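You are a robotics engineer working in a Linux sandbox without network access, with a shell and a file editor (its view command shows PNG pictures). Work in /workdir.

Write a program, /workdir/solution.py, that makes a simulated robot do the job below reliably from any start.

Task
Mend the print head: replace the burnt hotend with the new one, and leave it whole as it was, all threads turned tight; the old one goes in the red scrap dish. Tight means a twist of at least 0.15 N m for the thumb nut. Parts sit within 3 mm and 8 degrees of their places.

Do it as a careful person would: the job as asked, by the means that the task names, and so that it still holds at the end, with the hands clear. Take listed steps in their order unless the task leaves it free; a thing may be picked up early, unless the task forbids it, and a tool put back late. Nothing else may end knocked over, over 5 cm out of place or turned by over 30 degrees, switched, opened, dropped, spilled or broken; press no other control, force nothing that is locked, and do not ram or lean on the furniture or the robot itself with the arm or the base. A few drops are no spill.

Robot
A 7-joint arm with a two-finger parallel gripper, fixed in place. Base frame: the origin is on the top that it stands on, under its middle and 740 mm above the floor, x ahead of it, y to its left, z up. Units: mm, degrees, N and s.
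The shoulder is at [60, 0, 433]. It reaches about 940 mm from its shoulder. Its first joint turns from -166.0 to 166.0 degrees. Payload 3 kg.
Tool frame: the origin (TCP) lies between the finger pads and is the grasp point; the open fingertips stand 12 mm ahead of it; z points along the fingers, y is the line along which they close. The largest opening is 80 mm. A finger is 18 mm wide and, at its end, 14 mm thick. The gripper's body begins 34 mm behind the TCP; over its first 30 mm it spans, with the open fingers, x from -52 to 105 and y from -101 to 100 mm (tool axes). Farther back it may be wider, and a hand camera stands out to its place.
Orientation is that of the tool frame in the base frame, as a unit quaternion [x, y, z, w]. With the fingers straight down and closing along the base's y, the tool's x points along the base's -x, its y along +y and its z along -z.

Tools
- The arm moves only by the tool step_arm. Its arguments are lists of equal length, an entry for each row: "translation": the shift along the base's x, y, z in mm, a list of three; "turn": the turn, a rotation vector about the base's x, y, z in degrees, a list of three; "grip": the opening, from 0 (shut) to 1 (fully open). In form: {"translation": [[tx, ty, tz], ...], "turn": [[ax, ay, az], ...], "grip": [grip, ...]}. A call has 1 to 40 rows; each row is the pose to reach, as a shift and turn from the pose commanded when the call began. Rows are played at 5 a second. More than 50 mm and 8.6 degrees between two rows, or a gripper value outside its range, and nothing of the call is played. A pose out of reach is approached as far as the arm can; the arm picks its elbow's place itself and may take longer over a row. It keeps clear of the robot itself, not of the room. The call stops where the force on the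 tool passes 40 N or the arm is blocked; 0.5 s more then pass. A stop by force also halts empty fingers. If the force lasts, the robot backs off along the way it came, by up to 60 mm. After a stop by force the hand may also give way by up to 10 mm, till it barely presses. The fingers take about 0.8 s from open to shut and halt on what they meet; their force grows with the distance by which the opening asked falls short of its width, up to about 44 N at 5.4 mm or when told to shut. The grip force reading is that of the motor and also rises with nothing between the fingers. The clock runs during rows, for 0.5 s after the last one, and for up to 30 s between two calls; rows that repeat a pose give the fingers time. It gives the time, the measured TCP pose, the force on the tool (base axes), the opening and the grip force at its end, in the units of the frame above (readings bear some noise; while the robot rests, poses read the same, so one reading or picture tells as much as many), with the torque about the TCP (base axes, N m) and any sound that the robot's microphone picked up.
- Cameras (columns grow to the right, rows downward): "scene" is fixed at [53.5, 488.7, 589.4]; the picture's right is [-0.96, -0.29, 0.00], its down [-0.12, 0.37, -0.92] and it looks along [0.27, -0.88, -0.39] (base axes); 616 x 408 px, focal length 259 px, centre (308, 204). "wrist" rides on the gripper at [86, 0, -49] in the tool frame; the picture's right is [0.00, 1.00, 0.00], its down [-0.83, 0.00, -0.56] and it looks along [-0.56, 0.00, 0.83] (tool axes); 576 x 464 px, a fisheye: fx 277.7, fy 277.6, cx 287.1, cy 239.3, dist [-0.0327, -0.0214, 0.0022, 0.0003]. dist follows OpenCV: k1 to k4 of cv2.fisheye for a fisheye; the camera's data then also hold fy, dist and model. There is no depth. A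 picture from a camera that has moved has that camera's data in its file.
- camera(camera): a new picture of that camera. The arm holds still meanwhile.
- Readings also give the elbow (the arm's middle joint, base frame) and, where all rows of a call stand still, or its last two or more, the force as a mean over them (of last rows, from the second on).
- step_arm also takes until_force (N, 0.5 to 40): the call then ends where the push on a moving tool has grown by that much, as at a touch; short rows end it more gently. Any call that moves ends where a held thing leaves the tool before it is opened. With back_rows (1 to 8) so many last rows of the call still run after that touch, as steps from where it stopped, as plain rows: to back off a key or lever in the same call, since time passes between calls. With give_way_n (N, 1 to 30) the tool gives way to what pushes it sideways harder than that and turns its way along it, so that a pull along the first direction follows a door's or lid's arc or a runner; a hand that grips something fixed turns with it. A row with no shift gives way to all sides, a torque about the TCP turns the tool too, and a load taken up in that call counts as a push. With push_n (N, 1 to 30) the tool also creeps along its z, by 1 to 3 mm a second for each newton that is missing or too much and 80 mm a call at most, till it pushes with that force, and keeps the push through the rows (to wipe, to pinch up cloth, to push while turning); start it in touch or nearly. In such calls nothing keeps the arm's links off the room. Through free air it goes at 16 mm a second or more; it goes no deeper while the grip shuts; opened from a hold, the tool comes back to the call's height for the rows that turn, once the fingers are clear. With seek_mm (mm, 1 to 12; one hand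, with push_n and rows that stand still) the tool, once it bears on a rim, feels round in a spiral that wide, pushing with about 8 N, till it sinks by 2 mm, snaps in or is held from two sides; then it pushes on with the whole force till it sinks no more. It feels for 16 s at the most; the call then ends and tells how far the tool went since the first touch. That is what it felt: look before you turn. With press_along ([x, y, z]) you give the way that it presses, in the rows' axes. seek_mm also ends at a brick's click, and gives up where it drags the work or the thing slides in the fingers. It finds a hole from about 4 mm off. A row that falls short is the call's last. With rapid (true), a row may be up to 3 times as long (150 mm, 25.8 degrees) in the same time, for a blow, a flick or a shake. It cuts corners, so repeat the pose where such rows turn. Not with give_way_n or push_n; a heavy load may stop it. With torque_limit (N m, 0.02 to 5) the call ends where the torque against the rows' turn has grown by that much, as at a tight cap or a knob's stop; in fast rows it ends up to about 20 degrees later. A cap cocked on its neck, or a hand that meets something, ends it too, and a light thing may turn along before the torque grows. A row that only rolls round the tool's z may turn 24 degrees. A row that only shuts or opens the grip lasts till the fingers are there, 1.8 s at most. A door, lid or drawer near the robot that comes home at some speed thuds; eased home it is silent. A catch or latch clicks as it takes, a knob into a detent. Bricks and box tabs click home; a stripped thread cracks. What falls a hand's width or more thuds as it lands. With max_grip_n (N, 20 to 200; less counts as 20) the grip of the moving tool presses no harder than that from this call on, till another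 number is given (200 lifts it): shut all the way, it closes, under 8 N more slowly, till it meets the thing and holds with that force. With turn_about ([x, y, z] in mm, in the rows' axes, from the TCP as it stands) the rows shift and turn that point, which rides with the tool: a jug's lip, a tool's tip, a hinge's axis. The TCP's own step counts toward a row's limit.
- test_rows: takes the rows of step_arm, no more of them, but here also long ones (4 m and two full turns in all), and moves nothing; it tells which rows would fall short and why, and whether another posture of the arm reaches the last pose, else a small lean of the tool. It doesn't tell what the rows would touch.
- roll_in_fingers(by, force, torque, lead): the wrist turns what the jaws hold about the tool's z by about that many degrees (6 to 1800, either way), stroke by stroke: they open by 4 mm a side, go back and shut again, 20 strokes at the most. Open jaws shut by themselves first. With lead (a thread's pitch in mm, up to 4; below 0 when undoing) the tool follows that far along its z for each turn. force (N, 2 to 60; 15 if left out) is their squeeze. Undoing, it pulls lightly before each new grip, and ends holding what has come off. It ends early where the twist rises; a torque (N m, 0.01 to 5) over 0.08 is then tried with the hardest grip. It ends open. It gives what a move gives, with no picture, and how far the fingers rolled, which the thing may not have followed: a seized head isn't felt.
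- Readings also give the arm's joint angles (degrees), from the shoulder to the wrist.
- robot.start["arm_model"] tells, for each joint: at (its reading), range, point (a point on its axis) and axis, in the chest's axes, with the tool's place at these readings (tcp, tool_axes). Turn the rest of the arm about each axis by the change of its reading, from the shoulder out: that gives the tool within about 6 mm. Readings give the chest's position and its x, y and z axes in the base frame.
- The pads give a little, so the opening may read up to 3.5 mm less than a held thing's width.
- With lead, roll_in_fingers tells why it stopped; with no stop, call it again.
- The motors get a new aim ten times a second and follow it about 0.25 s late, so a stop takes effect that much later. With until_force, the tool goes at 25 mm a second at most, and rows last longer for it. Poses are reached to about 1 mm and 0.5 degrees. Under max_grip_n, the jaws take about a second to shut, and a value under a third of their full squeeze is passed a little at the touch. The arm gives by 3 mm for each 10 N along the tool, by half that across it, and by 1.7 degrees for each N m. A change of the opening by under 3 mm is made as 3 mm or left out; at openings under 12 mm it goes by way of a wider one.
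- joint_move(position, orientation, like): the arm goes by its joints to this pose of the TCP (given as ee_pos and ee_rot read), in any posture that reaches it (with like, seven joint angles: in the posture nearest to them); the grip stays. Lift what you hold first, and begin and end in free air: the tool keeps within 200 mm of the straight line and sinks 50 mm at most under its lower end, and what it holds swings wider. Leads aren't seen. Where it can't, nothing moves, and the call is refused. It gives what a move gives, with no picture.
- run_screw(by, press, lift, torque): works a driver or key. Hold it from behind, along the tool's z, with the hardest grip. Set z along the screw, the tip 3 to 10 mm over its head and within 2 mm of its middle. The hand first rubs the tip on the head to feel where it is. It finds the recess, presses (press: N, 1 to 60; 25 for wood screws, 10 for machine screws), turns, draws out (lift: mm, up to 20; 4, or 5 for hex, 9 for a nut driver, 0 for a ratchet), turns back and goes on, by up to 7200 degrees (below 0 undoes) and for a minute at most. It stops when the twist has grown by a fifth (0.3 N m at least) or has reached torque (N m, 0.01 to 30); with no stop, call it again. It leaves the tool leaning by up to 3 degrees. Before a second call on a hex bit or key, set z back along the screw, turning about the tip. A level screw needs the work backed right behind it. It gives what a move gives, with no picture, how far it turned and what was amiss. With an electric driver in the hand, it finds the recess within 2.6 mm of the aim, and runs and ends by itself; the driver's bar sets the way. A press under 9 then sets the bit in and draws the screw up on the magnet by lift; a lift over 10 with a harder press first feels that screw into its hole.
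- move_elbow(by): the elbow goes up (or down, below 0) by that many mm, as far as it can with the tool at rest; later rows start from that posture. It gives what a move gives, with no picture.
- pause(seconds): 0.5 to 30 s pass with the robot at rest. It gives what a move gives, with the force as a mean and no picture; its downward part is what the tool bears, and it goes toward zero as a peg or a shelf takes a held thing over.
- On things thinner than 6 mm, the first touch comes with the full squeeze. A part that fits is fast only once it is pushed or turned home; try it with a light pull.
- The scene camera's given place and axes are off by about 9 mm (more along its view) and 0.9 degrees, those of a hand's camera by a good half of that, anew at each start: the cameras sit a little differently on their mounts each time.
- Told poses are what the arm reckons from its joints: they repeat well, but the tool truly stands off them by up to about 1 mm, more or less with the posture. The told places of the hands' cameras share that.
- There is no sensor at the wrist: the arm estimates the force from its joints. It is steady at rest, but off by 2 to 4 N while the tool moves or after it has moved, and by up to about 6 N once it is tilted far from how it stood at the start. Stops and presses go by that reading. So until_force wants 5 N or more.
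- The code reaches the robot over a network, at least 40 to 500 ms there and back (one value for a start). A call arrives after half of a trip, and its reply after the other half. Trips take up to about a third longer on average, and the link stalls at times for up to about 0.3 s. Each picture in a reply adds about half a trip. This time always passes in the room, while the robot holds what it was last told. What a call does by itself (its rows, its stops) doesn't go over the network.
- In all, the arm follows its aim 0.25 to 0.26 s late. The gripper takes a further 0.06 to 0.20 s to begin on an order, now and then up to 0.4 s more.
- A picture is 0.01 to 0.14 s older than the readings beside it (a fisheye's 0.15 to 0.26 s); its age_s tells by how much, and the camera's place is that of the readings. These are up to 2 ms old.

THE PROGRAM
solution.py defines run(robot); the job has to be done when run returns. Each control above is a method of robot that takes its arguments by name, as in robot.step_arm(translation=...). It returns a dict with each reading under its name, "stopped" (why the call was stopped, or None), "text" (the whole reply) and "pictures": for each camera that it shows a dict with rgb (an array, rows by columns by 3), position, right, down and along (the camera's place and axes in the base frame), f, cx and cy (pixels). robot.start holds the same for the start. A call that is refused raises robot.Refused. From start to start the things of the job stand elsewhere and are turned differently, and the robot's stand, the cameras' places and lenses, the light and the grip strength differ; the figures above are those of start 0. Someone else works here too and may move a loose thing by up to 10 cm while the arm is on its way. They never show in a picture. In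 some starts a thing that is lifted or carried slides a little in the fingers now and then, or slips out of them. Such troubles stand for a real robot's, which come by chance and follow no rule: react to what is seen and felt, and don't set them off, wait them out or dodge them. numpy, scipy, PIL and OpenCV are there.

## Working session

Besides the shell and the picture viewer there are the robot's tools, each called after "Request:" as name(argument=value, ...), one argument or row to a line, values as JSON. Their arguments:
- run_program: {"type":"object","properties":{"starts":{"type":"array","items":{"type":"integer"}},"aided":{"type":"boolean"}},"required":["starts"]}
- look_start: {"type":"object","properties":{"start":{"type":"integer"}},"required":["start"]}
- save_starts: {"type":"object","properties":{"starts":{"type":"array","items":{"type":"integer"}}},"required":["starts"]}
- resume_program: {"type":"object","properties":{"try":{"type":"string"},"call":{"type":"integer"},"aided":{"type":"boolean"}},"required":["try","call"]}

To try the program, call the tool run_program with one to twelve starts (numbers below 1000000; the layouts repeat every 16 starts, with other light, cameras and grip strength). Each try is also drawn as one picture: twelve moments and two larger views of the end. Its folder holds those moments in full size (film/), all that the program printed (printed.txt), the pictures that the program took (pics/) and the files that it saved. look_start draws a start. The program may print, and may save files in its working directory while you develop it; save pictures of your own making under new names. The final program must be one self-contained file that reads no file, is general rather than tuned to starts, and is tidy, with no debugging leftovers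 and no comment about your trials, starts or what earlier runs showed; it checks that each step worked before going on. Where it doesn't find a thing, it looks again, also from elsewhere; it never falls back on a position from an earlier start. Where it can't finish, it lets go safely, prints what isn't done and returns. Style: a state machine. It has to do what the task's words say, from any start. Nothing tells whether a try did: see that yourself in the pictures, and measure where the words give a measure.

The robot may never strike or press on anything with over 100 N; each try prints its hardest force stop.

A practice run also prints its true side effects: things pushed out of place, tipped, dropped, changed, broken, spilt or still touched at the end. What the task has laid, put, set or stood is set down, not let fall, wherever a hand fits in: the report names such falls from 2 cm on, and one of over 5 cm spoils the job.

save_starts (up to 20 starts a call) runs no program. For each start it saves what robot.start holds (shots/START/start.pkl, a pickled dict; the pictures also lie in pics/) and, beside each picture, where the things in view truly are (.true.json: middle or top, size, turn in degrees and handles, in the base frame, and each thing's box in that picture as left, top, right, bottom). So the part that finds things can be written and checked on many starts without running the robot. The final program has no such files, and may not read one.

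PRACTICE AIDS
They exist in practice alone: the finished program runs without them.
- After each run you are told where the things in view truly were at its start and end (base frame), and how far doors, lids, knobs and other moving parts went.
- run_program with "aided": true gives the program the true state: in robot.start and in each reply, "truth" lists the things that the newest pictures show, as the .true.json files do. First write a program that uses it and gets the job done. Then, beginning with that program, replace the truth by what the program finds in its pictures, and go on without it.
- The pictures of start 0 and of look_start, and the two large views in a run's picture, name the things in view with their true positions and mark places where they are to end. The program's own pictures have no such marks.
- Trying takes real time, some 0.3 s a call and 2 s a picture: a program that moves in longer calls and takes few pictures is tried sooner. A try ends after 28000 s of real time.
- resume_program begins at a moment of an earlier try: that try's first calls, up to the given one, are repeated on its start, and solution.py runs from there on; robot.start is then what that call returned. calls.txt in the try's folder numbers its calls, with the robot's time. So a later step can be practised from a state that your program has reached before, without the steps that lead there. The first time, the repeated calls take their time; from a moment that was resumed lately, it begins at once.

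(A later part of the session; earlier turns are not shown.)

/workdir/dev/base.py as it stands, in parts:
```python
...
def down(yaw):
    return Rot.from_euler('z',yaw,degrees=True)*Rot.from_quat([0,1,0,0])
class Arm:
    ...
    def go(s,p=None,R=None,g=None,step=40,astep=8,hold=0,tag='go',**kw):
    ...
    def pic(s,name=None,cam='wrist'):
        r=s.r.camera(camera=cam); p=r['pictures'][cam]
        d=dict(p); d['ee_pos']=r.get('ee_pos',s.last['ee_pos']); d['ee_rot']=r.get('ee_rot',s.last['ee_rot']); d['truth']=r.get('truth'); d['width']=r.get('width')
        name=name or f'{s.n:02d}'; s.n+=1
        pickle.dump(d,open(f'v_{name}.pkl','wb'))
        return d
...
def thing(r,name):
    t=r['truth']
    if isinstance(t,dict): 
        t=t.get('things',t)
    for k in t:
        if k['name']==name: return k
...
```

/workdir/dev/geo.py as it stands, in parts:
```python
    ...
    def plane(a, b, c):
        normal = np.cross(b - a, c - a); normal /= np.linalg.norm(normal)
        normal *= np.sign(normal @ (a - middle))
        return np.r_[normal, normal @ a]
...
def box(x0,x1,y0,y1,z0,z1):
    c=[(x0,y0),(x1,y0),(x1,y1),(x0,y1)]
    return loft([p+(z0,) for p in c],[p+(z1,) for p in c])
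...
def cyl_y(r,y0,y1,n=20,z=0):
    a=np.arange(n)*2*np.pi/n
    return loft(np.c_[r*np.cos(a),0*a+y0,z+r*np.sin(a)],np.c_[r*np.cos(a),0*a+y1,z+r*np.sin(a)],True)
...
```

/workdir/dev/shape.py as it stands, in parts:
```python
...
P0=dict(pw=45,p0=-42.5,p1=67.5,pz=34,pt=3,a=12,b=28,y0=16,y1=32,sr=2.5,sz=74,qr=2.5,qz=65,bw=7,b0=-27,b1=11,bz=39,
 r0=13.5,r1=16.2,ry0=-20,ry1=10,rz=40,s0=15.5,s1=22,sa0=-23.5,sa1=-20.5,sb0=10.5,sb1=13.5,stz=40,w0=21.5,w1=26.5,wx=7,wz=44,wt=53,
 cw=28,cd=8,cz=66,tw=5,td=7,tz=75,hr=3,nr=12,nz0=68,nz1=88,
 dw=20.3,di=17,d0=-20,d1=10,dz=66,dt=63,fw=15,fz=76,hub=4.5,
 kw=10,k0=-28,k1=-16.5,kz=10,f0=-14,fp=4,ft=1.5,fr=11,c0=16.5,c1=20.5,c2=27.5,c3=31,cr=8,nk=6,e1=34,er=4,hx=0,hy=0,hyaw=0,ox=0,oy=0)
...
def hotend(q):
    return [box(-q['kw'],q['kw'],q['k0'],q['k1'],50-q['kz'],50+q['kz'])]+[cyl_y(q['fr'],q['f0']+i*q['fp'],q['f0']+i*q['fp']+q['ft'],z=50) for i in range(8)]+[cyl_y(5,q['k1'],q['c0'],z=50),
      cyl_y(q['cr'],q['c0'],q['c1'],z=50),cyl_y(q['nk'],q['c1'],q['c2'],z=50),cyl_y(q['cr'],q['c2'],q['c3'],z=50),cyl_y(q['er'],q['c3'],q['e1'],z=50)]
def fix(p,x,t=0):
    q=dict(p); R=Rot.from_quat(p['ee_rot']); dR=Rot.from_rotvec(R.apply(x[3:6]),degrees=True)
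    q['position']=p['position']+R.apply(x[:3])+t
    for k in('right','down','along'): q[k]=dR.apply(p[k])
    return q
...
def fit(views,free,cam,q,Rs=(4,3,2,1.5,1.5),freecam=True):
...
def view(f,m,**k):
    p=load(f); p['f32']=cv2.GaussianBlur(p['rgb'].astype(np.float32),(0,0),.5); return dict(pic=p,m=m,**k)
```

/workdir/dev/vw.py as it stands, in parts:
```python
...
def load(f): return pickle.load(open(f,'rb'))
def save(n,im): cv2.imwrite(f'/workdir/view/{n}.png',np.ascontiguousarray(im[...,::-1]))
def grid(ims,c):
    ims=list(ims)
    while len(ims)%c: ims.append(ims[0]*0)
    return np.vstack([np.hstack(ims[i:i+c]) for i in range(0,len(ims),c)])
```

View /workdir/view/a.png

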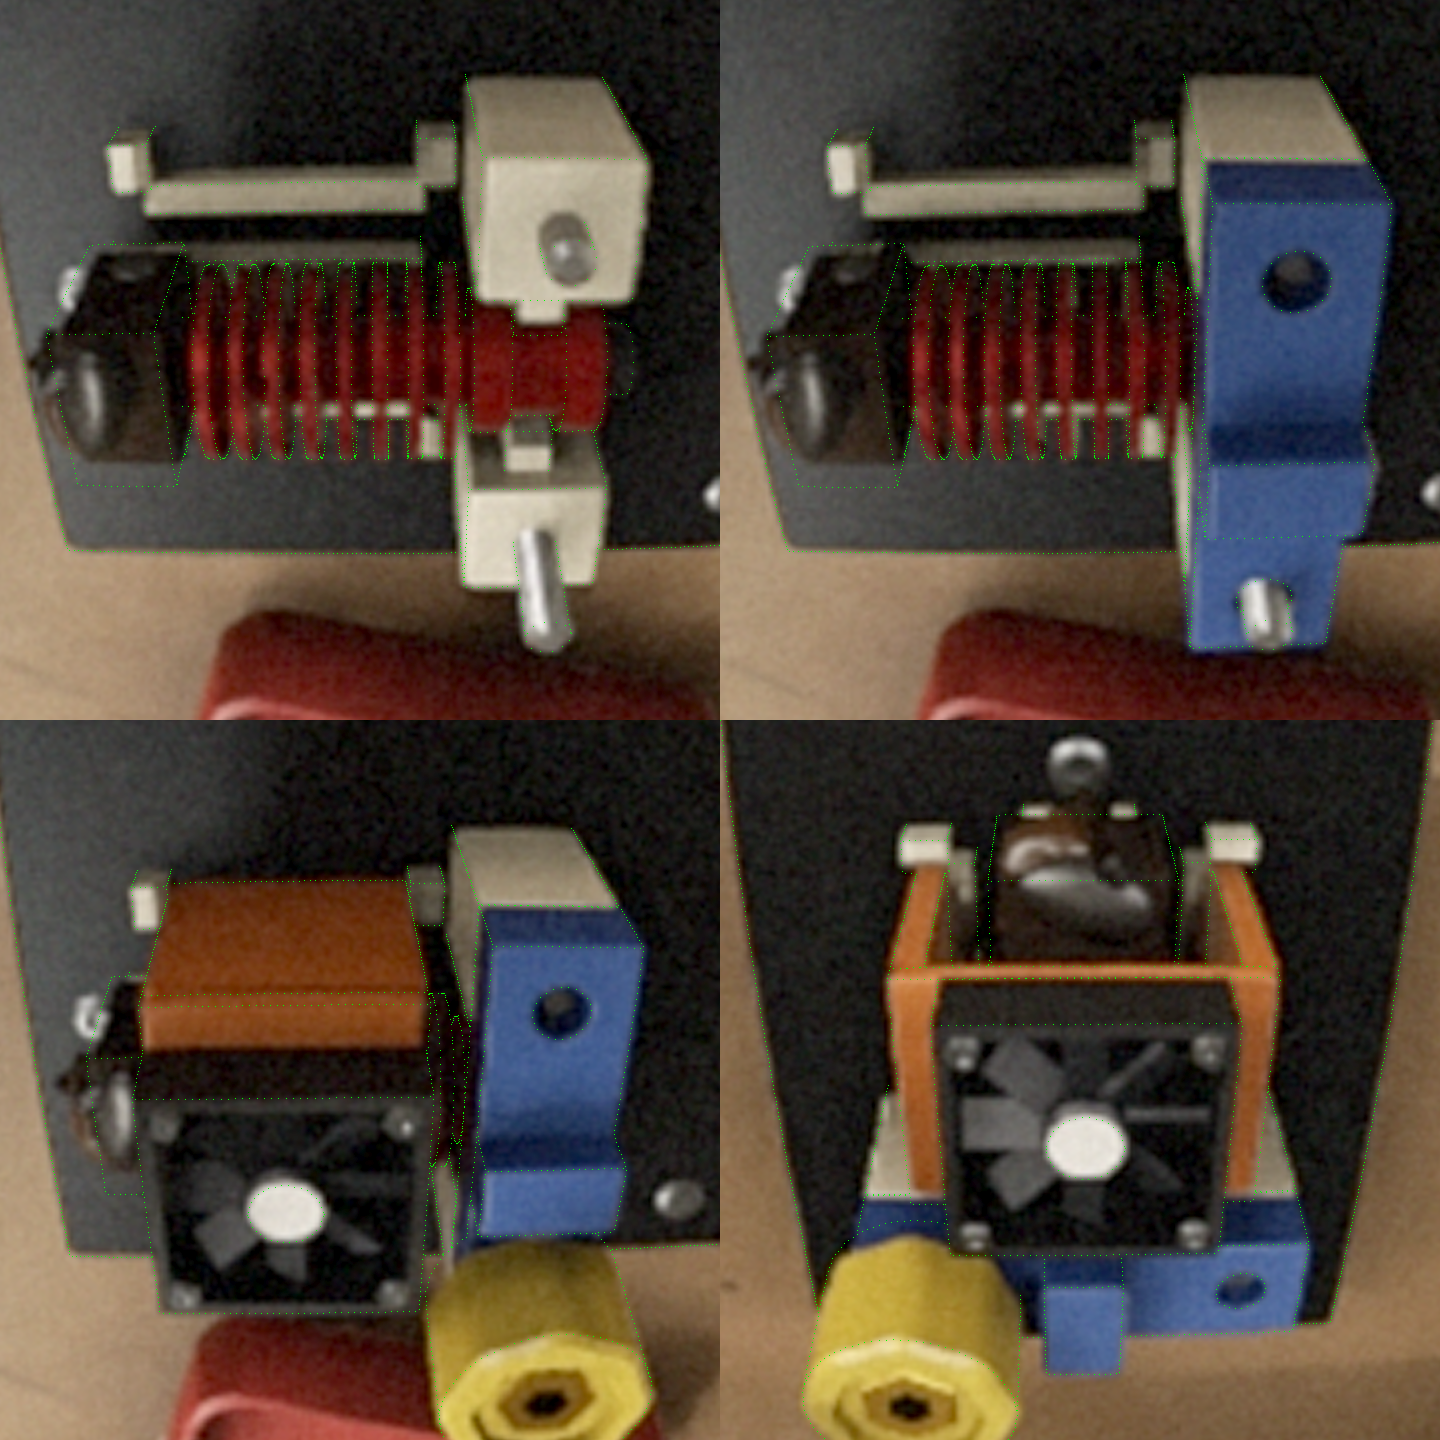

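```bash
cd /workdir/dev; cat > s2.py <<'E'
from shape import *
import shape
def hot2(q):
    return [box(-q['kw'],q['kw'],q['k0'],q['k1'],50-q['kzl'],50+q['kz'])]+hotend(q)[1:]+[cyl_y(q['zr'],q['z0'],q['k0'],12,z=50)]
shape.P0.update(kzl=11,kz=6,zr=3.5,z0=-31,k0=-27.5,k1=-16)
d='../runs/007_start14/'
V=[view(d+f'v_new_{n}.pkl',(hot2,),pose=(241,370,-80)) for n in(10,100,190)]
cam=np.load('cam14b.npy'); q=dict(shape.P0)
q,cam,ims=fit(V,'hx hy hyaw'.split(),cam,q,Rs=(4,3,2),freecam=False)
q,cam,ims=fit(V,'hx hy hyaw kw k0 k1 kzl kz zr z0 e1 er c0 c1 c2 c3 fp ft fr'.split(),cam,q,Rs=(4,3,2,1.5,1.5),freecam=False)
ims=[cv2.resize(i[60:660,60:660],None,fx=1,fy=1) for i in ims]
# fingers in the tool frame: views rectified on the plane x=+9
def toolpic(p):
    R=Rot.from_quat(p['ee_rot']); f=fix(p,cam); C=np.array([p['right'],p['down'],p['along']]).T
    CR=np.array([[0,1,0],[-.829,0,-.559],[-.559,0,.829]]).T; Rt=C@CR.T; o=p['position']-Rt@[86,0,-49]
    f=dict(f); f['position']=Rt.T@(f['position']-o)
    for k in('right','down','along'): f[k]=Rt.T@f[k]
    return f
out=[]
for n in ('../runs/008_start14/v_k2.pkl','../runs/005_start14/v_n0.pkl',d+'v_c2.pkl'):
    p=toolpic(load(n)); im=plane(p,[9,0,-10],[0,1,0],[0,0,1],150,75,4).copy()
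    for y in range(-70,71,10): cv2.line(im,(int((y+75)*4),0),(int((y+75)*4),299),(0,255,0) if y==0 else (0,120,120),1)
    for z in range(-40,21,10): cv2.line(im,(0,int((27.5-z)*4)),(599,int((27.5-z)*4)),(0,255,0) if z==0 else (0,120,120),1)
    out.append(im)
save('a',np.vstack([np.hstack(ims),np.hstack(out)]))
E
python3 s2.py
```

```text
4 0.3502010488971633 [ 3.34 -3.14  1.15 -0.65  0.53  0.11]
3 0.2114010254729136 [ 3.34 -3.14  1.15 -0.65  0.53  0.11]
2 0.17386593753846785 [ 3.34 -3.14  1.15 -0.65  0.53  0.11]
{'hx': 0.58, 'hy': 0.71, 'hyaw': 0.21}
[[-0.24  0.22  0.  ]
 [ 0.08 -0.02 -0.07]
 [ 0.28 -0.09 -0.46]]
4 0.17041305518501176 [ 3.34 -3.14  1.15 -0.65  0.53  0.11]
3 0.15153871524948748 [ 3.34 -3.14  1.15 -0.65  0.53  0.11]
2 0.14162081839361254 [ 3.34 -3.14  1.15 -0.65  0.53  0.11]
1.5 0.13972008806077196 [ 3.34 -3.14  1.15 -0.65  0.53  0.11]
1.5 0.1383310148900389 [ 3.34 -3.14  1.15 -0.65  0.53  0.11]
{'hx': 0.39, 'hy': 0.72, 'hyaw': 0.22, 'kw': 8.95, 'k0': -27.41, 'k1': -16.19, 'kzl': 11.36, 'kz': 7.58, 'zr': 3.09, 'z0': -31.68, 'e1': 34.26, 'er': 3.92, 'c0': 16.15, 'c1': 20.28, 'c2': 26.31, 'c3': 30.25, 'fp': 3.71, 'ft': 1.62, 'fr': 11.05}
[[-0.14  0.12  0.01]
 [ 0.08 -0.07 -0.03]
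 [ 0.11  0.23 -0.25]]
```

View /workdir/view/a.png

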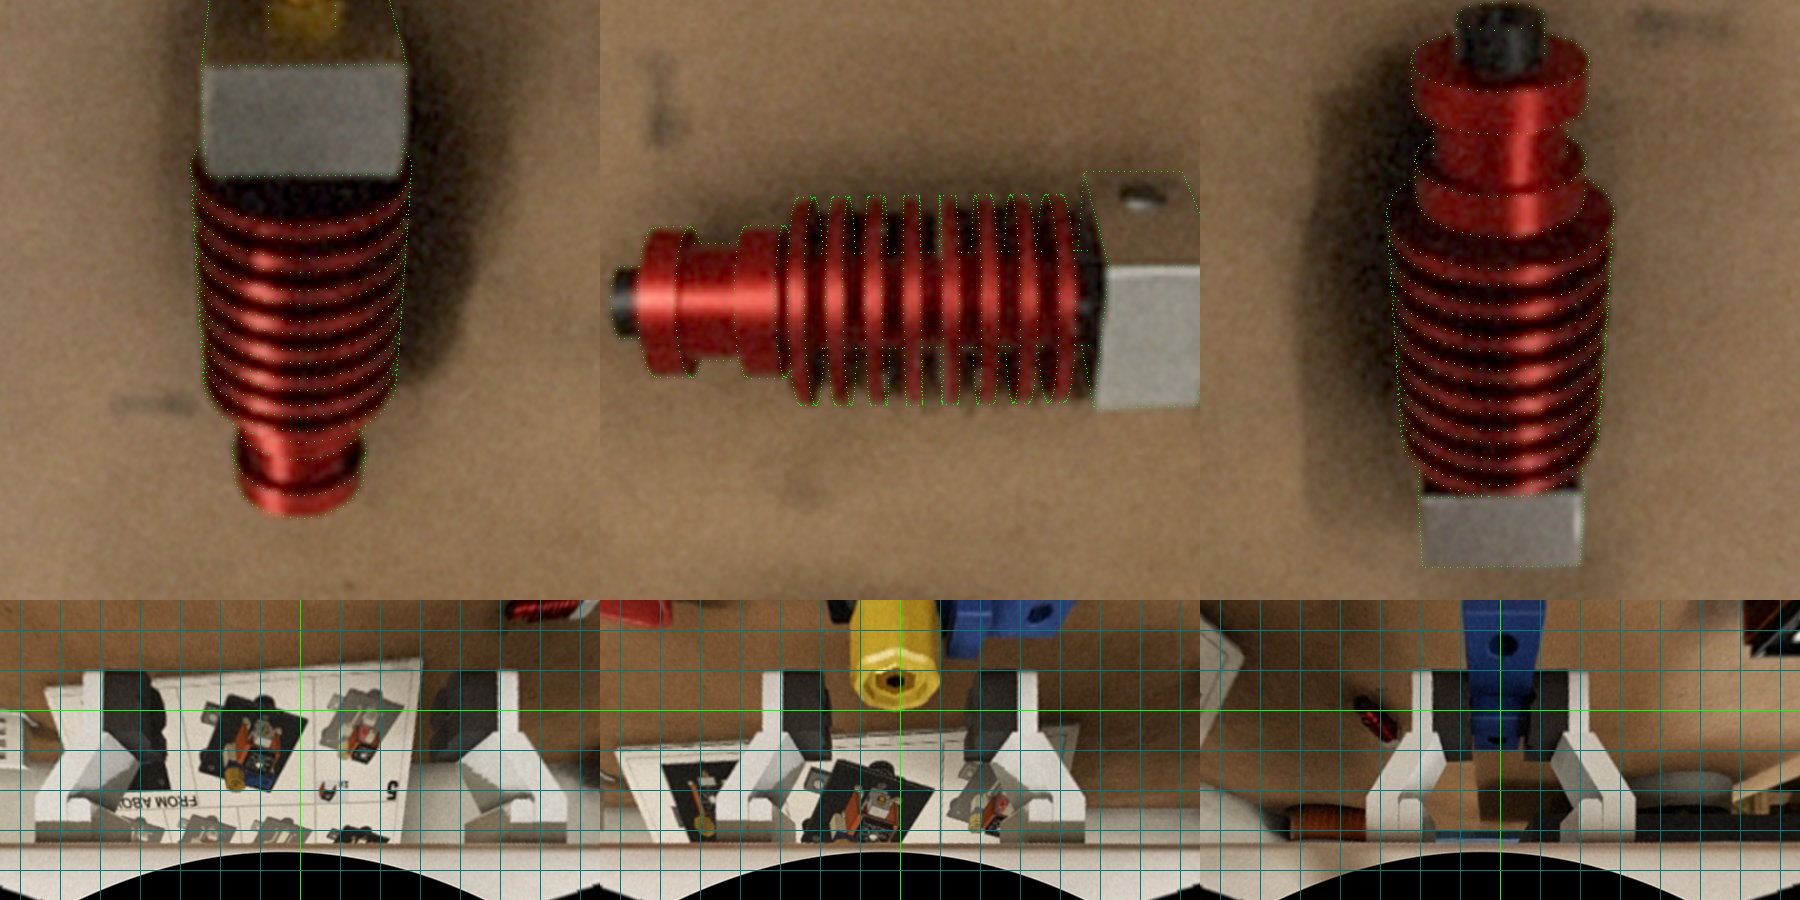

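```bash
cd /workdir/dev; cat > e6.py <<'E'
def run(robot):
    a=Arm(robot); a.quiet=1
    t=thing(robot.start,'hotend clamp'); yaw=t['yaw']; Rz=Rot.from_euler('z',yaw,degrees=True)
    O=np.array(t['centre'])*[1,1,0]-Rz.apply([0,24,0]); az=np.degrees(np.arctan2(O[1],O[0]))
    def polar(r,az,z): return np.array([r*np.cos(np.radians(az)),r*np.sin(np.radians(az)),z])
    a.go([a.p[0],a.p[1],max(a.p[2],300)])
    a.go(polar(450,az-8,300),down(az),hold=1); a.pic('s0')
    a.go(polar(450,az+15,300),down(az+20),hold=1); a.pic('s1')
    a.go(O+Rz.apply([0,-70,260]),down(yaw+90),hold=1); a.pic('s2')
    a.go(O+Rz.apply([0,-10,180]),hold=1); a.pic('c0')
    a.go(O+Rz.apply([0,10,115]),hold=2); a.pic('c1')
    a.go(O+Rz.apply([15,-5,115]),down(yaw+20),hold=2); a.pic('c2')
    a.go(O+Rz.apply([-15,-5,115]),down(yaw+160),hold=2); a.pic('c3')
    a.go(O+Rz.apply([0,-40,200]),down(yaw+90))
    seen={}
    import glob
    for f in sorted(glob.glob('v_*.pkl')):
        for k in pickle.load(open(f,'rb'))['truth']: seen[k['name']]=k
    for k in robot.start['truth']: seen.setdefault(k['name'],k)
    print(yaw,O,'|'.join(f"{n} {np.round(Rz.inv().apply(np.array(k.get('centre',k.get('top')))-O))[:2]} {k['yaw']-yaw:.0f} h{k['size'][-1]:.0f}" for n,k in seen.items() if n not in('hotend clamp','thumb nut','fan duct','burnt hotend','red scrap dish')))
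E
cat base.py e6.py > ../solution.py
```

```text
(no output)
```

Request:
run_program(
  starts=[0,1,2,3,4,5,6,7],
  aided=true,
)

```text
start 0: the program ran to its end; ended at 23 s after 16 calls; force stops 0; side effects: none; picture: runs/009_start0/film.png
truly, at the start (base frame, mm): new hotend middle [698.0, 244.0, 11.0], turned 87.0 degrees; hotend clamp middle [600.0, 218.0, 67.0], turned 0.0 degrees; thumb nut middle [620.0, 218.0, 78.0], turned 0.0 degrees; fan duct middle [600.0, 189.0, 55.0], turned 0.0 degrees; burnt hotend middle [600.0, 194.0, 50.0], turned 0.0 degrees; red scrap dish inside top [892.0, 181.0, 4.0], turned 27.0 degrees
truly, at the end (base frame, mm): new hotend middle [698.0, 244.0, 11.0], turned 87.0 degrees; hotend clamp middle [600.0, 218.0, 67.0], turned 0.0 degrees; thumb nut middle [620.0, 218.0, 78.0], turned 0.0 degrees; fan duct middle [600.0, 189.0, 55.0], turned 0.0 degrees; burnt hotend middle [600.0, 194.0, 50.0], turned 0.0 degrees; red scrap dish inside top [892.0, 181.0, 4.0], turned 27.0 degrees; red scrap dish middle [892.0, 181.0, 14.0], turned 27.0 degrees; leaflet middle [679.0, 521.0, 133.0], turned -4.0 degrees; stepper motor middle [980.0, 57.0, 31.0], turned -10.0 degrees
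0.0 [600. 194.   0.] new hotend [98. 50.] 87 h22|red scrap dish inside [292. -13.] 27 h96|leaflet [ 79. 327.] -4 h265|stepper motor [ 380. -137.] -10 h62

start 1: the program ran to its end; ended at 23 s after 16 calls; force stops 0; side effects: none; picture: runs/009_start1/film.png
truly, at the start (base frame, mm): new hotend middle [17.0, 559.0, 11.0], turned -78.0 degrees; hotend clamp middle [164.0, 543.0, 67.0], turned 45.0 degrees; thumb nut middle [178.0, 557.0, 78.0], turned 45.0 degrees; fan duct middle [184.0, 523.0, 55.0], turned 45.0 degrees; burnt hotend middle [181.0, 526.0, 50.0], turned 45.0 degrees; red scrap dish inside top [327.0, 551.0, 4.0], turned 60.0 degrees; red scrap dish middle [327.0, 551.0, 14.0], turned 60.0 degrees; leaflet middle [29.0, 830.0, 133.0], turned 46.0 degrees
truly, at the end (base frame, mm): new hotend middle [17.0, 559.0, 11.0], turned -78.0 degrees; hotend clamp middle [164.0, 543.0, 67.0], turned 45.0 degrees; thumb nut middle [178.0, 557.0, 78.0], turned 45.0 degrees; fan duct middle [184.0, 523.0, 55.0], turned 45.0 degrees; burnt hotend middle [181.0, 526.0, 50.0], turned 45.0 degrees; red scrap dish inside top [327.0, 551.0, 4.0], turned 60.0 degrees; red scrap dish middle [327.0, 551.0, 14.0], turned 60.0 degrees; leaflet middle [29.0, 830.0, 133.0], turned 46.0 degrees; stepper motor middle [546.0, 698.0, 31.0], turned 35.0 degrees
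45.0 [180.97 526.03   0.  ] new hotend [-93. 139.] -123 h22|red scrap dish inside [121. -86.] 15 h96|leaflet [107. 322.] 1 h265|stepper motor [ 380. -137.] -10 h62

start 2: the program ran to its end; ended at 20 s after 16 calls; force stops 0; side effects: none; picture: runs/009_start2/film.png
truly, at the start (base frame, mm): new hotend middle [276.0, 326.0, 11.0], turned 145.0 degrees; hotend clamp middle [550.0, 318.0, 67.0], turned 0.0 degrees; thumb nut middle [570.0, 318.0, 78.0], turned 0.0 degrees; fan duct middle [550.0, 289.0, 55.0], turned 0.0 degrees; burnt hotend middle [550.0, 294.0, 50.0], turned 0.0 degrees; red scrap dish inside top [765.0, 210.0, 4.0], turned 22.0 degrees
truly, at the end (base frame, mm): new hotend middle [276.0, 326.0, 11.0], turned 145.0 degrees; hotend clamp middle [550.0, 318.0, 67.0], turned 0.0 degrees; thumb nut middle [570.0, 318.0, 78.0], turned 0.0 degrees; fan duct middle [550.0, 289.0, 55.0], turned 0.0 degrees; burnt hotend middle [550.0, 294.0, 50.0], turned 0.0 degrees; red scrap dish inside top [765.0, 210.0, 4.0], turned 22.0 degrees; red scrap dish middle [765.0, 210.0, 14.0], turned 22.0 degrees; leaflet middle [433.0, 548.0, 133.0], turned 11.0 degrees; stepper motor middle [930.0, 157.0, 31.0], turned -10.0 degrees
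0.0 [550. 294.   0.] new hotend [-274.   32.] 145 h22|red scrap dish inside [215. -84.] 22 h96|leaflet [-117.  254.] 11 h265|stepper motor [ 380. -137.] -10 h62

start 3: the program ran to its end; ended at 22 s after 16 calls; force stops 0; side effects: none; picture: runs/009_start3/film.png
truly, at the start (base frame, mm): new hotend middle [117.0, 521.0, 11.0], turned -141.0 degrees; hotend clamp middle [164.0, 614.0, 67.0], turned 45.0 degrees; thumb nut middle [178.0, 628.0, 78.0], turned 45.0 degrees; fan duct middle [184.0, 593.0, 55.0], turned 45.0 degrees; burnt hotend middle [181.0, 597.0, 50.0], turned 45.0 degrees; red scrap dish inside top [331.0, 782.0, 4.0], turned 11.0 degrees; leaflet middle [-28.0, 755.0, 133.0], turned 46.0 degrees
truly, at the end (base frame, mm): new hotend middle [117.0, 521.0, 11.0], turned -141.0 degrees; hotend clamp middle [164.0, 614.0, 67.0], turned 45.0 degrees; thumb nut middle [178.0, 628.0, 78.0], turned 45.0 degrees; fan duct middle [184.0, 593.0, 55.0], turned 45.0 degrees; burnt hotend middle [181.0, 597.0, 50.0], turned 45.0 degrees; red scrap dish inside top [331.0, 782.0, 4.0], turned 11.0 degrees; red scrap dish middle [331.0, 782.0, 14.0], turned 11.0 degrees; leaflet middle [-28.0, 755.0, 133.0], turned 46.0 degrees; stepper motor middle [546.0, 769.0, 31.0], turned 35.0 degrees
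45.0 [180.97 597.03   0.  ] new hotend [-99.  -9.] -186 h22|red scrap dish inside [237.  25.] -34 h96|leaflet [-36. 259.] 1 h265|stepper motor [ 380. -137.] -10 h62

start 4: the program ran to its end; ended at 21 s after 16 calls; force stops 0; side effects: none; picture: runs/009_start4/film.png
truly, at the start (base frame, mm): new hotend middle [166.0, 705.0, 11.0], turned -66.0 degrees; hotend clamp middle [199.0, 649.0, 67.0], turned 45.0 degrees; thumb nut middle [213.0, 663.0, 78.0], turned 45.0 degrees; fan duct middle [220.0, 629.0, 55.0], turned 45.0 degrees; burnt hotend middle [216.0, 632.0, 50.0], turned 45.0 degrees; red scrap dish inside top [348.0, 731.0, 4.0], turned 56.0 degrees
truly, at the end (base frame, mm): new hotend middle [166.0, 705.0, 11.0], turned -66.0 degrees; hotend clamp middle [199.0, 649.0, 67.0], turned 45.0 degrees; thumb nut middle [213.0, 663.0, 78.0], turned 45.0 degrees; fan duct middle [220.0, 629.0, 55.0], turned 45.0 degrees; burnt hotend middle [216.0, 632.0, 50.0], turned 45.0 degrees; red scrap dish inside top [348.0, 731.0, 4.0], turned 56.0 degrees; red scrap dish middle [348.0, 731.0, 14.0], turned 56.0 degrees; leaflet middle [-38.0, 758.0, 133.0], turned 40.0 degrees; stepper motor middle [582.0, 804.0, 31.0], turned 35.0 degrees
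45.0 [215.97 632.03   0.  ] new hotend [16. 87.] -111 h22|red scrap dish inside [163. -23.] 11 h96|leaflet [-91. 269.] -5 h265|stepper motor [ 380. -137.] -10 h62

start 5: the program ran to its end; ended at 28 s after 16 calls; force stops 0; side effects: none; picture: runs/009_start5/film.png
truly, at the start (base frame, mm): new hotend middle [27.0, 523.0, 11.0], turned -135.0 degrees; hotend clamp middle [164.0, 614.0, 67.0], turned 45.0 degrees; thumb nut middle [178.0, 628.0, 78.0], turned 45.0 degrees; fan duct middle [184.0, 593.0, 55.0], turned 45.0 degrees; burnt hotend middle [181.0, 597.0, 50.0], turned 45.0 degrees; red scrap dish inside top [324.0, 768.0, 4.0], turned 60.0 degrees; red scrap dish middle [324.0, 768.0, 14.0], turned 60.0 degrees; leaflet middle [-1.0, 805.0, 133.0], turned 58.0 degrees
truly, at the end (base frame, mm): new hotend middle [27.0, 523.0, 11.0], turned -135.0 degrees; hotend clamp middle [164.0, 614.0, 67.0], turned 45.0 degrees; thumb nut middle [178.0, 628.0, 78.0], turned 45.0 degrees; fan duct middle [184.0, 593.0, 55.0], turned 45.0 degrees; burnt hotend middle [181.0, 597.0, 50.0], turned 45.0 degrees; red scrap dish inside top [324.0, 768.0, 4.0], turned 60.0 degrees; red scrap dish middle [324.0, 768.0, 14.0], turned 60.0 degrees; leaflet middle [-1.0, 805.0, 133.0], turned 58.0 degrees; stepper motor middle [546.0, 769.0, 31.0], turned 35.0 degrees
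45.0 [180.97 597.03   0.  ] new hotend [-161.   57.] -180 h22|red scrap dish inside [222.  20.] 15 h96|leaflet [ 18. 276.] 13 h265|stepper motor [ 380. -137.] -10 h62

start 6: the program ran to its end; ended at 23 s after 16 calls; force stops 0; side effects: none; picture: runs/009_start6/film.png
truly, at the start (base frame, mm): new hotend middle [78.0, 475.0, 11.0], turned -159.0 degrees; hotend clamp middle [129.0, 578.0, 67.0], turned 45.0 degrees; thumb nut middle [143.0, 593.0, 78.0], turned 45.0 degrees; fan duct middle [149.0, 558.0, 55.0], turned 45.0 degrees; burnt hotend middle [146.0, 561.0, 50.0], turned 45.0 degrees; red scrap dish inside top [256.0, 642.0, 4.0], turned 62.0 degrees; red scrap dish middle [256.0, 642.0, 14.0], turned 62.0 degrees
truly, at the end (base frame, mm): new hotend middle [78.0, 475.0, 11.0], turned -159.0 degrees; hotend clamp middle [129.0, 578.0, 67.0], turned 45.0 degrees; thumb nut middle [143.0, 593.0, 78.0], turned 45.0 degrees; fan duct middle [149.0, 558.0, 55.0], turned 45.0 degrees; burnt hotend middle [146.0, 561.0, 50.0], turned 45.0 degrees; red scrap dish inside top [256.0, 642.0, 4.0], turned 62.0 degrees; red scrap dish middle [256.0, 642.0, 14.0], turned 62.0 degrees; leaflet middle [-15.0, 742.0, 133.0], turned 49.0 degrees; stepper motor middle [511.0, 733.0, 31.0], turned 35.0 degrees
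45.0 [145.97 561.03   0.  ] new hotend [-109.  -13.] -204 h22|red scrap dish inside [135. -21.] 17 h96|leaflet [ 14. 242.] 4 h265|stepper motor [ 380. -137.] -10 h62

start 7: the program ran to its end; ended at 22 s after 16 calls; force stops 0; side effects: none; picture: runs/009_start7/film.png
truly, at the start (base frame, mm): new hotend middle [219.0, 470.0, 11.0], turned 16.0 degrees; hotend clamp middle [93.0, 543.0, 67.0], turned 45.0 degrees; thumb nut middle [107.0, 557.0, 78.0], turned 45.0 degrees; fan duct middle [114.0, 523.0, 55.0], turned 45.0 degrees; burnt hotend middle [110.0, 526.0, 50.0], turned 45.0 degrees; red scrap dish inside top [261.0, 672.0, 4.0], turned 76.0 degrees
truly, at the end (base frame, mm): new hotend middle [219.0, 470.0, 11.0], turned 16.0 degrees; hotend clamp middle [93.0, 543.0, 67.0], turned 45.0 degrees; thumb nut middle [107.0, 557.0, 78.0], turned 45.0 degrees; fan duct middle [114.0, 523.0, 55.0], turned 45.0 degrees; burnt hotend middle [110.0, 526.0, 50.0], turned 45.0 degrees; red scrap dish inside top [261.0, 672.0, 4.0], turned 76.0 degrees; red scrap dish middle [261.0, 672.0, 14.0], turned 76.0 degrees; leaflet middle [-33.0, 805.0, 133.0], turned 51.0 degrees; stepper motor middle [476.0, 698.0, 31.0], turned 35.0 degrees
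45.0 [109.97 526.03   0.  ] new hotend [  37. -117.] -29 h22|red scrap dish inside [210.  -4.] 31 h96|leaflet [ 96. 298.] 6 h265|stepper motor [ 380. -137.] -10 h62
```

Request:
run_program(
  starts=[8,9,10,11,12,13,14,15],
  aided=true,
)

```text
start 8: the program ran to its end; ended at 20 s after 16 calls; force stops 0; side effects: none; picture: runs/010_start8/film.png
truly, at the start (base frame, mm): new hotend middle [485.0, 101.0, 11.0], turned -13.0 degrees; hotend clamp middle [600.0, 218.0, 67.0], turned 0.0 degrees; thumb nut middle [620.0, 218.0, 78.0], turned 0.0 degrees; fan duct middle [600.0, 189.0, 55.0], turned 0.0 degrees; burnt hotend middle [600.0, 194.0, 50.0], turned 0.0 degrees; red scrap dish inside top [826.0, 132.0, 4.0], turned 27.0 degrees; leaflet middle [512.0, 406.0, 133.0], turned -6.0 degrees
truly, at the end (base frame, mm): new hotend middle [485.0, 101.0, 11.0], turned -13.0 degrees; hotend clamp middle [600.0, 218.0, 67.0], turned 0.0 degrees; thumb nut middle [620.0, 218.0, 78.0], turned 0.0 degrees; fan duct middle [600.0, 189.0, 55.0], turned 0.0 degrees; burnt hotend middle [600.0, 194.0, 50.0], turned 0.0 degrees; red scrap dish inside top [826.0, 132.0, 4.0], turned 27.0 degrees; leaflet middle [512.0, 406.0, 133.0], turned -6.0 degrees; red scrap dish middle [826.0, 132.0, 14.0], turned 27.0 degrees; stepper motor middle [980.0, 57.0, 31.0], turned -10.0 degrees
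0.0 [600. 194.   0.] new hotend [-115.  -93.] -13 h22|red scrap dish inside [226. -62.] 27 h96|leaflet [-88. 212.] -6 h265|stepper motor [ 380. -137.] -10 h62

start 9: the program ran to its end; ended at 23 s after 16 calls; force stops 0; side effects: none; picture: runs/010_start9/film.png
truly, at the start (base frame, mm): new hotend middle [223.0, 346.0, 11.0], turned 100.0 degrees; hotend clamp middle [450.0, 318.0, 67.0], turned 0.0 degrees; thumb nut middle [470.0, 318.0, 78.0], turned 0.0 degrees; fan duct middle [450.0, 289.0, 55.0], turned 0.0 degrees; burnt hotend middle [450.0, 294.0, 50.0], turned 0.0 degrees; red scrap dish inside top [701.0, 201.0, 4.0], turned -29.0 degrees; leaflet middle [477.0, 593.0, 133.0], turned 3.0 degrees
truly, at the end (base frame, mm): new hotend middle [223.0, 346.0, 11.0], turned 100.0 degrees; hotend clamp middle [450.0, 318.0, 67.0], turned 0.0 degrees; thumb nut middle [470.0, 318.0, 78.0], turned 0.0 degrees; fan duct middle [450.0, 289.0, 55.0], turned 0.0 degrees; burnt hotend middle [450.0, 294.0, 50.0], turned 0.0 degrees; red scrap dish inside top [701.0, 201.0, 4.0], turned -29.0 degrees; red scrap dish middle [701.0, 201.0, 14.0], turned -29.0 degrees; leaflet middle [477.0, 593.0, 133.0], turned 3.0 degrees; stepper motor middle [830.0, 157.0, 31.0], turned -10.0 degrees
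0.0 [450. 294.   0.] new hotend [-227.   52.] 100 h22|red scrap dish inside [251. -93.] -29 h96|leaflet [ 27. 299.] 3 h265|stepper motor [ 380. -137.] -10 h62

start 10: the program ran to its end; ended at 22 s after 16 calls; force stops 0; side effects: none; picture: runs/010_start10/film.png
truly, at the start (base frame, mm): new hotend middle [59.0, 417.0, 11.0], turned 114.0 degrees; hotend clamp middle [128.0, 508.0, 67.0], turned 45.0 degrees; thumb nut middle [143.0, 522.0, 78.0], turned 45.0 degrees; fan duct middle [149.0, 487.0, 55.0], turned 45.0 degrees; burnt hotend middle [145.0, 491.0, 50.0], turned 45.0 degrees; red scrap dish inside top [267.0, 583.0, 4.0], turned 59.0 degrees; leaflet middle [-54.0, 608.0, 133.0], turned 48.0 degrees
truly, at the end (base frame, mm): new hotend middle [59.0, 417.0, 11.0], turned 114.0 degrees; hotend clamp middle [128.0, 508.0, 67.0], turned 45.0 degrees; thumb nut middle [143.0, 522.0, 78.0], turned 45.0 degrees; fan duct middle [149.0, 487.0, 55.0], turned 45.0 degrees; burnt hotend middle [145.0, 491.0, 50.0], turned 45.0 degrees; red scrap dish inside top [267.0, 583.0, 4.0], turned 59.0 degrees; red scrap dish middle [267.0, 583.0, 14.0], turned 59.0 degrees; leaflet middle [-54.0, 608.0, 133.0], turned 48.0 degrees; stepper motor middle [511.0, 663.0, 31.0], turned 35.0 degrees
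45.0 [144.97 491.03   0.  ] new hotend [-113.    8.] 69 h22|red scrap dish inside [151. -21.] 14 h96|leaflet [-58. 223.] 3 h265|stepper motor [ 380. -137.] -10 h62

start 11: the program ran to its end; ended at 27 s after 16 calls; force stops 0; side effects: none; picture: runs/010_start11/film.png
truly, at the start (base frame, mm): new hotend middle [48.0, 363.0, 11.0], turned 24.0 degrees; hotend clamp middle [128.0, 578.0, 67.0], turned 45.0 degrees; thumb nut middle [143.0, 593.0, 78.0], turned 45.0 degrees; fan duct middle [149.0, 558.0, 55.0], turned 45.0 degrees; burnt hotend middle [145.0, 562.0, 50.0], turned 45.0 degrees; red scrap dish inside top [343.0, 750.0, 4.0], turned 74.0 degrees
truly, at the end (base frame, mm): new hotend middle [48.0, 363.0, 11.0], turned 24.0 degrees; hotend clamp middle [128.0, 578.0, 67.0], turned 45.0 degrees; thumb nut middle [143.0, 593.0, 78.0], turned 45.0 degrees; fan duct middle [149.0, 558.0, 55.0], turned 45.0 degrees; burnt hotend middle [145.0, 562.0, 50.0], turned 45.0 degrees; red scrap dish inside top [343.0, 750.0, 4.0], turned 74.0 degrees; leaflet middle [-59.0, 682.0, 133.0], turned 51.0 degrees; red scrap dish middle [343.0, 750.0, 14.0], turned 74.0 degrees; stepper motor middle [511.0, 733.0, 31.0], turned 35.0 degrees
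45.0 [144.97 561.03   0.  ] new hotend [-209.  -71.] -21 h22|red scrap dish inside [274.  -6.] 29 h96|leaflet [-59. 230.] 6 h265|stepper motor [ 380. -137.] -10 h62

start 12: the program ran to its end; ended at 23 s after 16 calls; force stops 0; side effects: none; picture: runs/010_start12/film.png
truly, at the start (base frame, mm): new hotend middle [78.0, 435.0, 11.0], turned 170.0 degrees; hotend clamp middle [164.0, 543.0, 67.0], turned 45.0 degrees; thumb nut middle [178.0, 557.0, 78.0], turned 45.0 degrees; fan duct middle [185.0, 523.0, 55.0], turned 45.0 degrees; burnt hotend middle [181.0, 526.0, 50.0], turned 45.0 degrees; red scrap dish inside top [274.0, 789.0, 4.0], turned 55.0 degrees
truly, at the end (base frame, mm): new hotend middle [78.0, 435.0, 11.0], turned 170.0 degrees; hotend clamp middle [164.0, 543.0, 67.0], turned 45.0 degrees; thumb nut middle [178.0, 557.0, 78.0], turned 45.0 degrees; fan duct middle [185.0, 523.0, 55.0], turned 45.0 degrees; burnt hotend middle [181.0, 526.0, 50.0], turned 45.0 degrees; red scrap dish inside top [274.0, 789.0, 4.0], turned 55.0 degrees; leaflet middle [-91.0, 624.0, 133.0], turned 36.0 degrees; red scrap dish middle [274.0, 789.0, 14.0], turned 55.0 degrees; stepper motor middle [547.0, 698.0, 31.0], turned 35.0 degrees
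45.0 [180.97 526.03   0.  ] new hotend [-137.    8.] 125 h22|red scrap dish inside [252. 120.] 10 h96|leaflet [-123.  262.] -9 h265|stepper motor [ 380. -137.] -10 h62

start 13: the program ran to its end; ended at 25 s after 16 calls; force stops 0; side effects: none; picture: runs/010_start13/film.png
truly, at the start (base frame, mm): new hotend middle [148.0, 611.0, 11.0], turned -123.0 degrees; hotend clamp middle [235.0, 614.0, 67.0], turned 45.0 degrees; thumb nut middle [249.0, 628.0, 78.0], turned 45.0 degrees; fan duct middle [255.0, 593.0, 55.0], turned 45.0 degrees; burnt hotend middle [251.0, 597.0, 50.0], turned 45.0 degrees; red scrap dish inside top [330.0, 750.0, 4.0], turned 74.0 degrees
truly, at the end (base frame, mm): new hotend middle [148.0, 611.0, 11.0], turned -123.0 degrees; hotend clamp middle [235.0, 614.0, 67.0], turned 45.0 degrees; thumb nut middle [249.0, 628.0, 78.0], turned 45.0 degrees; fan duct middle [255.0, 593.0, 55.0], turned 45.0 degrees; burnt hotend middle [251.0, 597.0, 50.0], turned 45.0 degrees; red scrap dish inside top [330.0, 750.0, 4.0], turned 74.0 degrees; red scrap dish middle [330.0, 750.0, 14.0], turned 74.0 degrees; leaflet middle [100.0, 818.0, 133.0], turned 41.0 degrees; stepper motor middle [617.0, 769.0, 31.0], turned 35.0 degrees
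45.0 [251.97 597.03   0.  ] new hotend [-64.  83.] -168 h22|red scrap dish inside [163.  53.] 29 h96|leaflet [ 49. 264.] -4 h265|stepper motor [ 380. -137.] -10 h62

start 14: the program ran to its end; ended at 23 s after 16 calls; force stops 0; side effects: none; picture: runs/010_start14/film.png
truly, at the start (base frame, mm): new hotend middle [241.0, 370.0, 11.0], turned -80.0 degrees; hotend clamp middle [450.0, 268.0, 67.0], turned 0.0 degrees; thumb nut middle [470.0, 268.0, 78.0], turned 0.0 degrees; fan duct middle [450.0, 239.0, 55.0], turned 0.0 degrees; burnt hotend middle [450.0, 244.0, 50.0], turned 0.0 degrees; red scrap dish inside top [617.0, 251.0, 4.0], turned -17.0 degrees; leaflet middle [514.0, 559.0, 133.0], turned 7.0 degrees; red scrap dish middle [617.0, 251.0, 14.0], turned -17.0 degrees
truly, at the end (base frame, mm): new hotend middle [241.0, 370.0, 11.0], turned -80.0 degrees; hotend clamp middle [450.0, 268.0, 67.0], turned 0.0 degrees; thumb nut middle [470.0, 268.0, 78.0], turned 0.0 degrees; fan duct middle [450.0, 239.0, 55.0], turned 0.0 degrees; burnt hotend middle [450.0, 244.0, 50.0], turned 0.0 degrees; red scrap dish inside top [617.0, 251.0, 4.0], turned -17.0 degrees; red scrap dish middle [617.0, 251.0, 14.0], turned -17.0 degrees; leaflet middle [514.0, 559.0, 133.0], turned 7.0 degrees; stepper motor middle [830.0, 107.0, 31.0], turned -10.0 degrees
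0.0 [450. 244.   0.] new hotend [-209.  126.] -80 h22|red scrap dish inside [167.   7.] -17 h96|leaflet [ 64. 315.] 7 h265|stepper motor [ 380. -137.] -10 h62

start 15: the program ran to its end; ended at 21 s after 16 calls; force stops 0; side effects: none; picture: runs/010_start15/film.png
truly, at the start (base frame, mm): new hotend middle [120.0, 507.0, 11.0], turned -162.0 degrees; hotend clamp middle [270.0, 578.0, 67.0], turned 45.0 degrees; thumb nut middle [284.0, 593.0, 78.0], turned 45.0 degrees; fan duct middle [291.0, 558.0, 55.0], turned 45.0 degrees; burnt hotend middle [287.0, 561.0, 50.0], turned 45.0 degrees; red scrap dish inside top [487.0, 704.0, 4.0], turned 27.0 degrees
truly, at the end (base frame, mm): new hotend middle [120.0, 507.0, 11.0], turned -162.0 degrees; hotend clamp middle [270.0, 578.0, 67.0], turned 45.0 degrees; thumb nut middle [284.0, 593.0, 78.0], turned 45.0 degrees; fan duct middle [291.0, 558.0, 55.0], turned 45.0 degrees; burnt hotend middle [287.0, 561.0, 50.0], turned 45.0 degrees; red scrap dish inside top [487.0, 704.0, 4.0], turned 27.0 degrees; leaflet middle [71.0, 691.0, 133.0], turned 46.0 degrees; red scrap dish middle [487.0, 704.0, 14.0], turned 27.0 degrees; stepper motor middle [653.0, 733.0, 31.0], turned 35.0 degrees
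45.0 [286.97 561.03   0.  ] new hotend [-156.   80.] -207 h22|red scrap dish inside [243. -40.] -18 h96|leaflet [-61. 245.] 1 h265|stepper motor [ 380. -137.] -10 h62
```

```bash
cd /workdir; for s in 8 9 10 11 12 13 14 15; do tail -1 runs/010_start$s/printed.txt; done; cd dev; python3 -c "
from vw import *
import glob
for f in sorted(glob.glob('../runs/009_start7/v_*.pkl')): p=load(f); print(f,p['rgb'].mean(),p['rgb'].max())
ims=[load(glob.glob(f'../runs/0*[09]_start{s}/v_s2.pkl')[0])['rgb'] for s in (0,2,4,7,8,13)]
ims[3]=np.clip(cv2.GaussianBlur(ims[3].astype(np.float32),(0,0),2)*(60 if ims[3].mean()<5 else 1),0,255).astype(np.uint8)
save('a',grid(ims,3))
"
```

```text
0.0 [600. 194.   0.] new hotend [-115.  -93.] -13 h22|red scrap dish inside [226. -62.] 27 h96|leaflet [-88. 212.] -6 h265|stepper motor [ 380. -137.] -10 h62
0.0 [450. 294.   0.] new hotend [-227.   52.] 100 h22|red scrap dish inside [251. -93.] -29 h96|leaflet [ 27. 299.] 3 h265|stepper motor [ 380. -137.] -10 h62
45.0 [144.97 491.03   0.  ] new hotend [-113.    8.] 69 h22|red scrap dish inside [151. -21.] 14 h96|leaflet [-58. 223.] 3 h265|stepper motor [ 380. -137.] -10 h62
45.0 [144.97 561.03   0.  ] new hotend [-209.  -71.] -21 h22|red scrap dish inside [274.  -6.] 29 h96|leaflet [-59. 230.] 6 h265|stepper motor [ 380. -137.] -10 h62
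45.0 [180.97 526.03   0.  ] new hotend [-137.    8.] 125 h22|red scrap dish inside [252. 120.] 10 h96|leaflet [-123.  262.] -9 h265|stepper motor [ 380. -137.] -10 h62
45.0 [251.97 597.03   0.  ] new hotend [-64.  83.] -168 h22|red scrap dish inside [163.  53.] 29 h96|leaflet [ 49. 264.] -4 h265|stepper motor [ 380. -137.] -10 h62
0.0 [450. 244.   0.] new hotend [-209.  126.] -80 h22|red scrap dish inside [167.   7.] -17 h96|leaflet [ 64. 315.] 7 h265|stepper motor [ 380. -137.] -10 h62
45.0 [286.97 561.03   0.  ] new hotend [-156.   80.] -207 h22|red scrap dish inside [243. -40.] -18 h96|leaflet [-61. 245.] 1 h265|stepper motor [ 380. -137.] -10 h62
../runs/009_start7/v_c0.pkl 0.9920303520114943 6
../runs/009_start7/v_c1.pkl 1.0417751736111112 6
../runs/009_start7/v_c2.pkl 0.9917222920657727 6
../runs/009_start7/v_c3.pkl 0.8359075670498084 6
../runs/009_start7/v_s0.pkl 0.9920902179118773 6
../runs/009_start7/v_s1.pkl 1.030068895673691 6
../runs/009_start7/v_s2.pkl 0.9011289711047255 6
```

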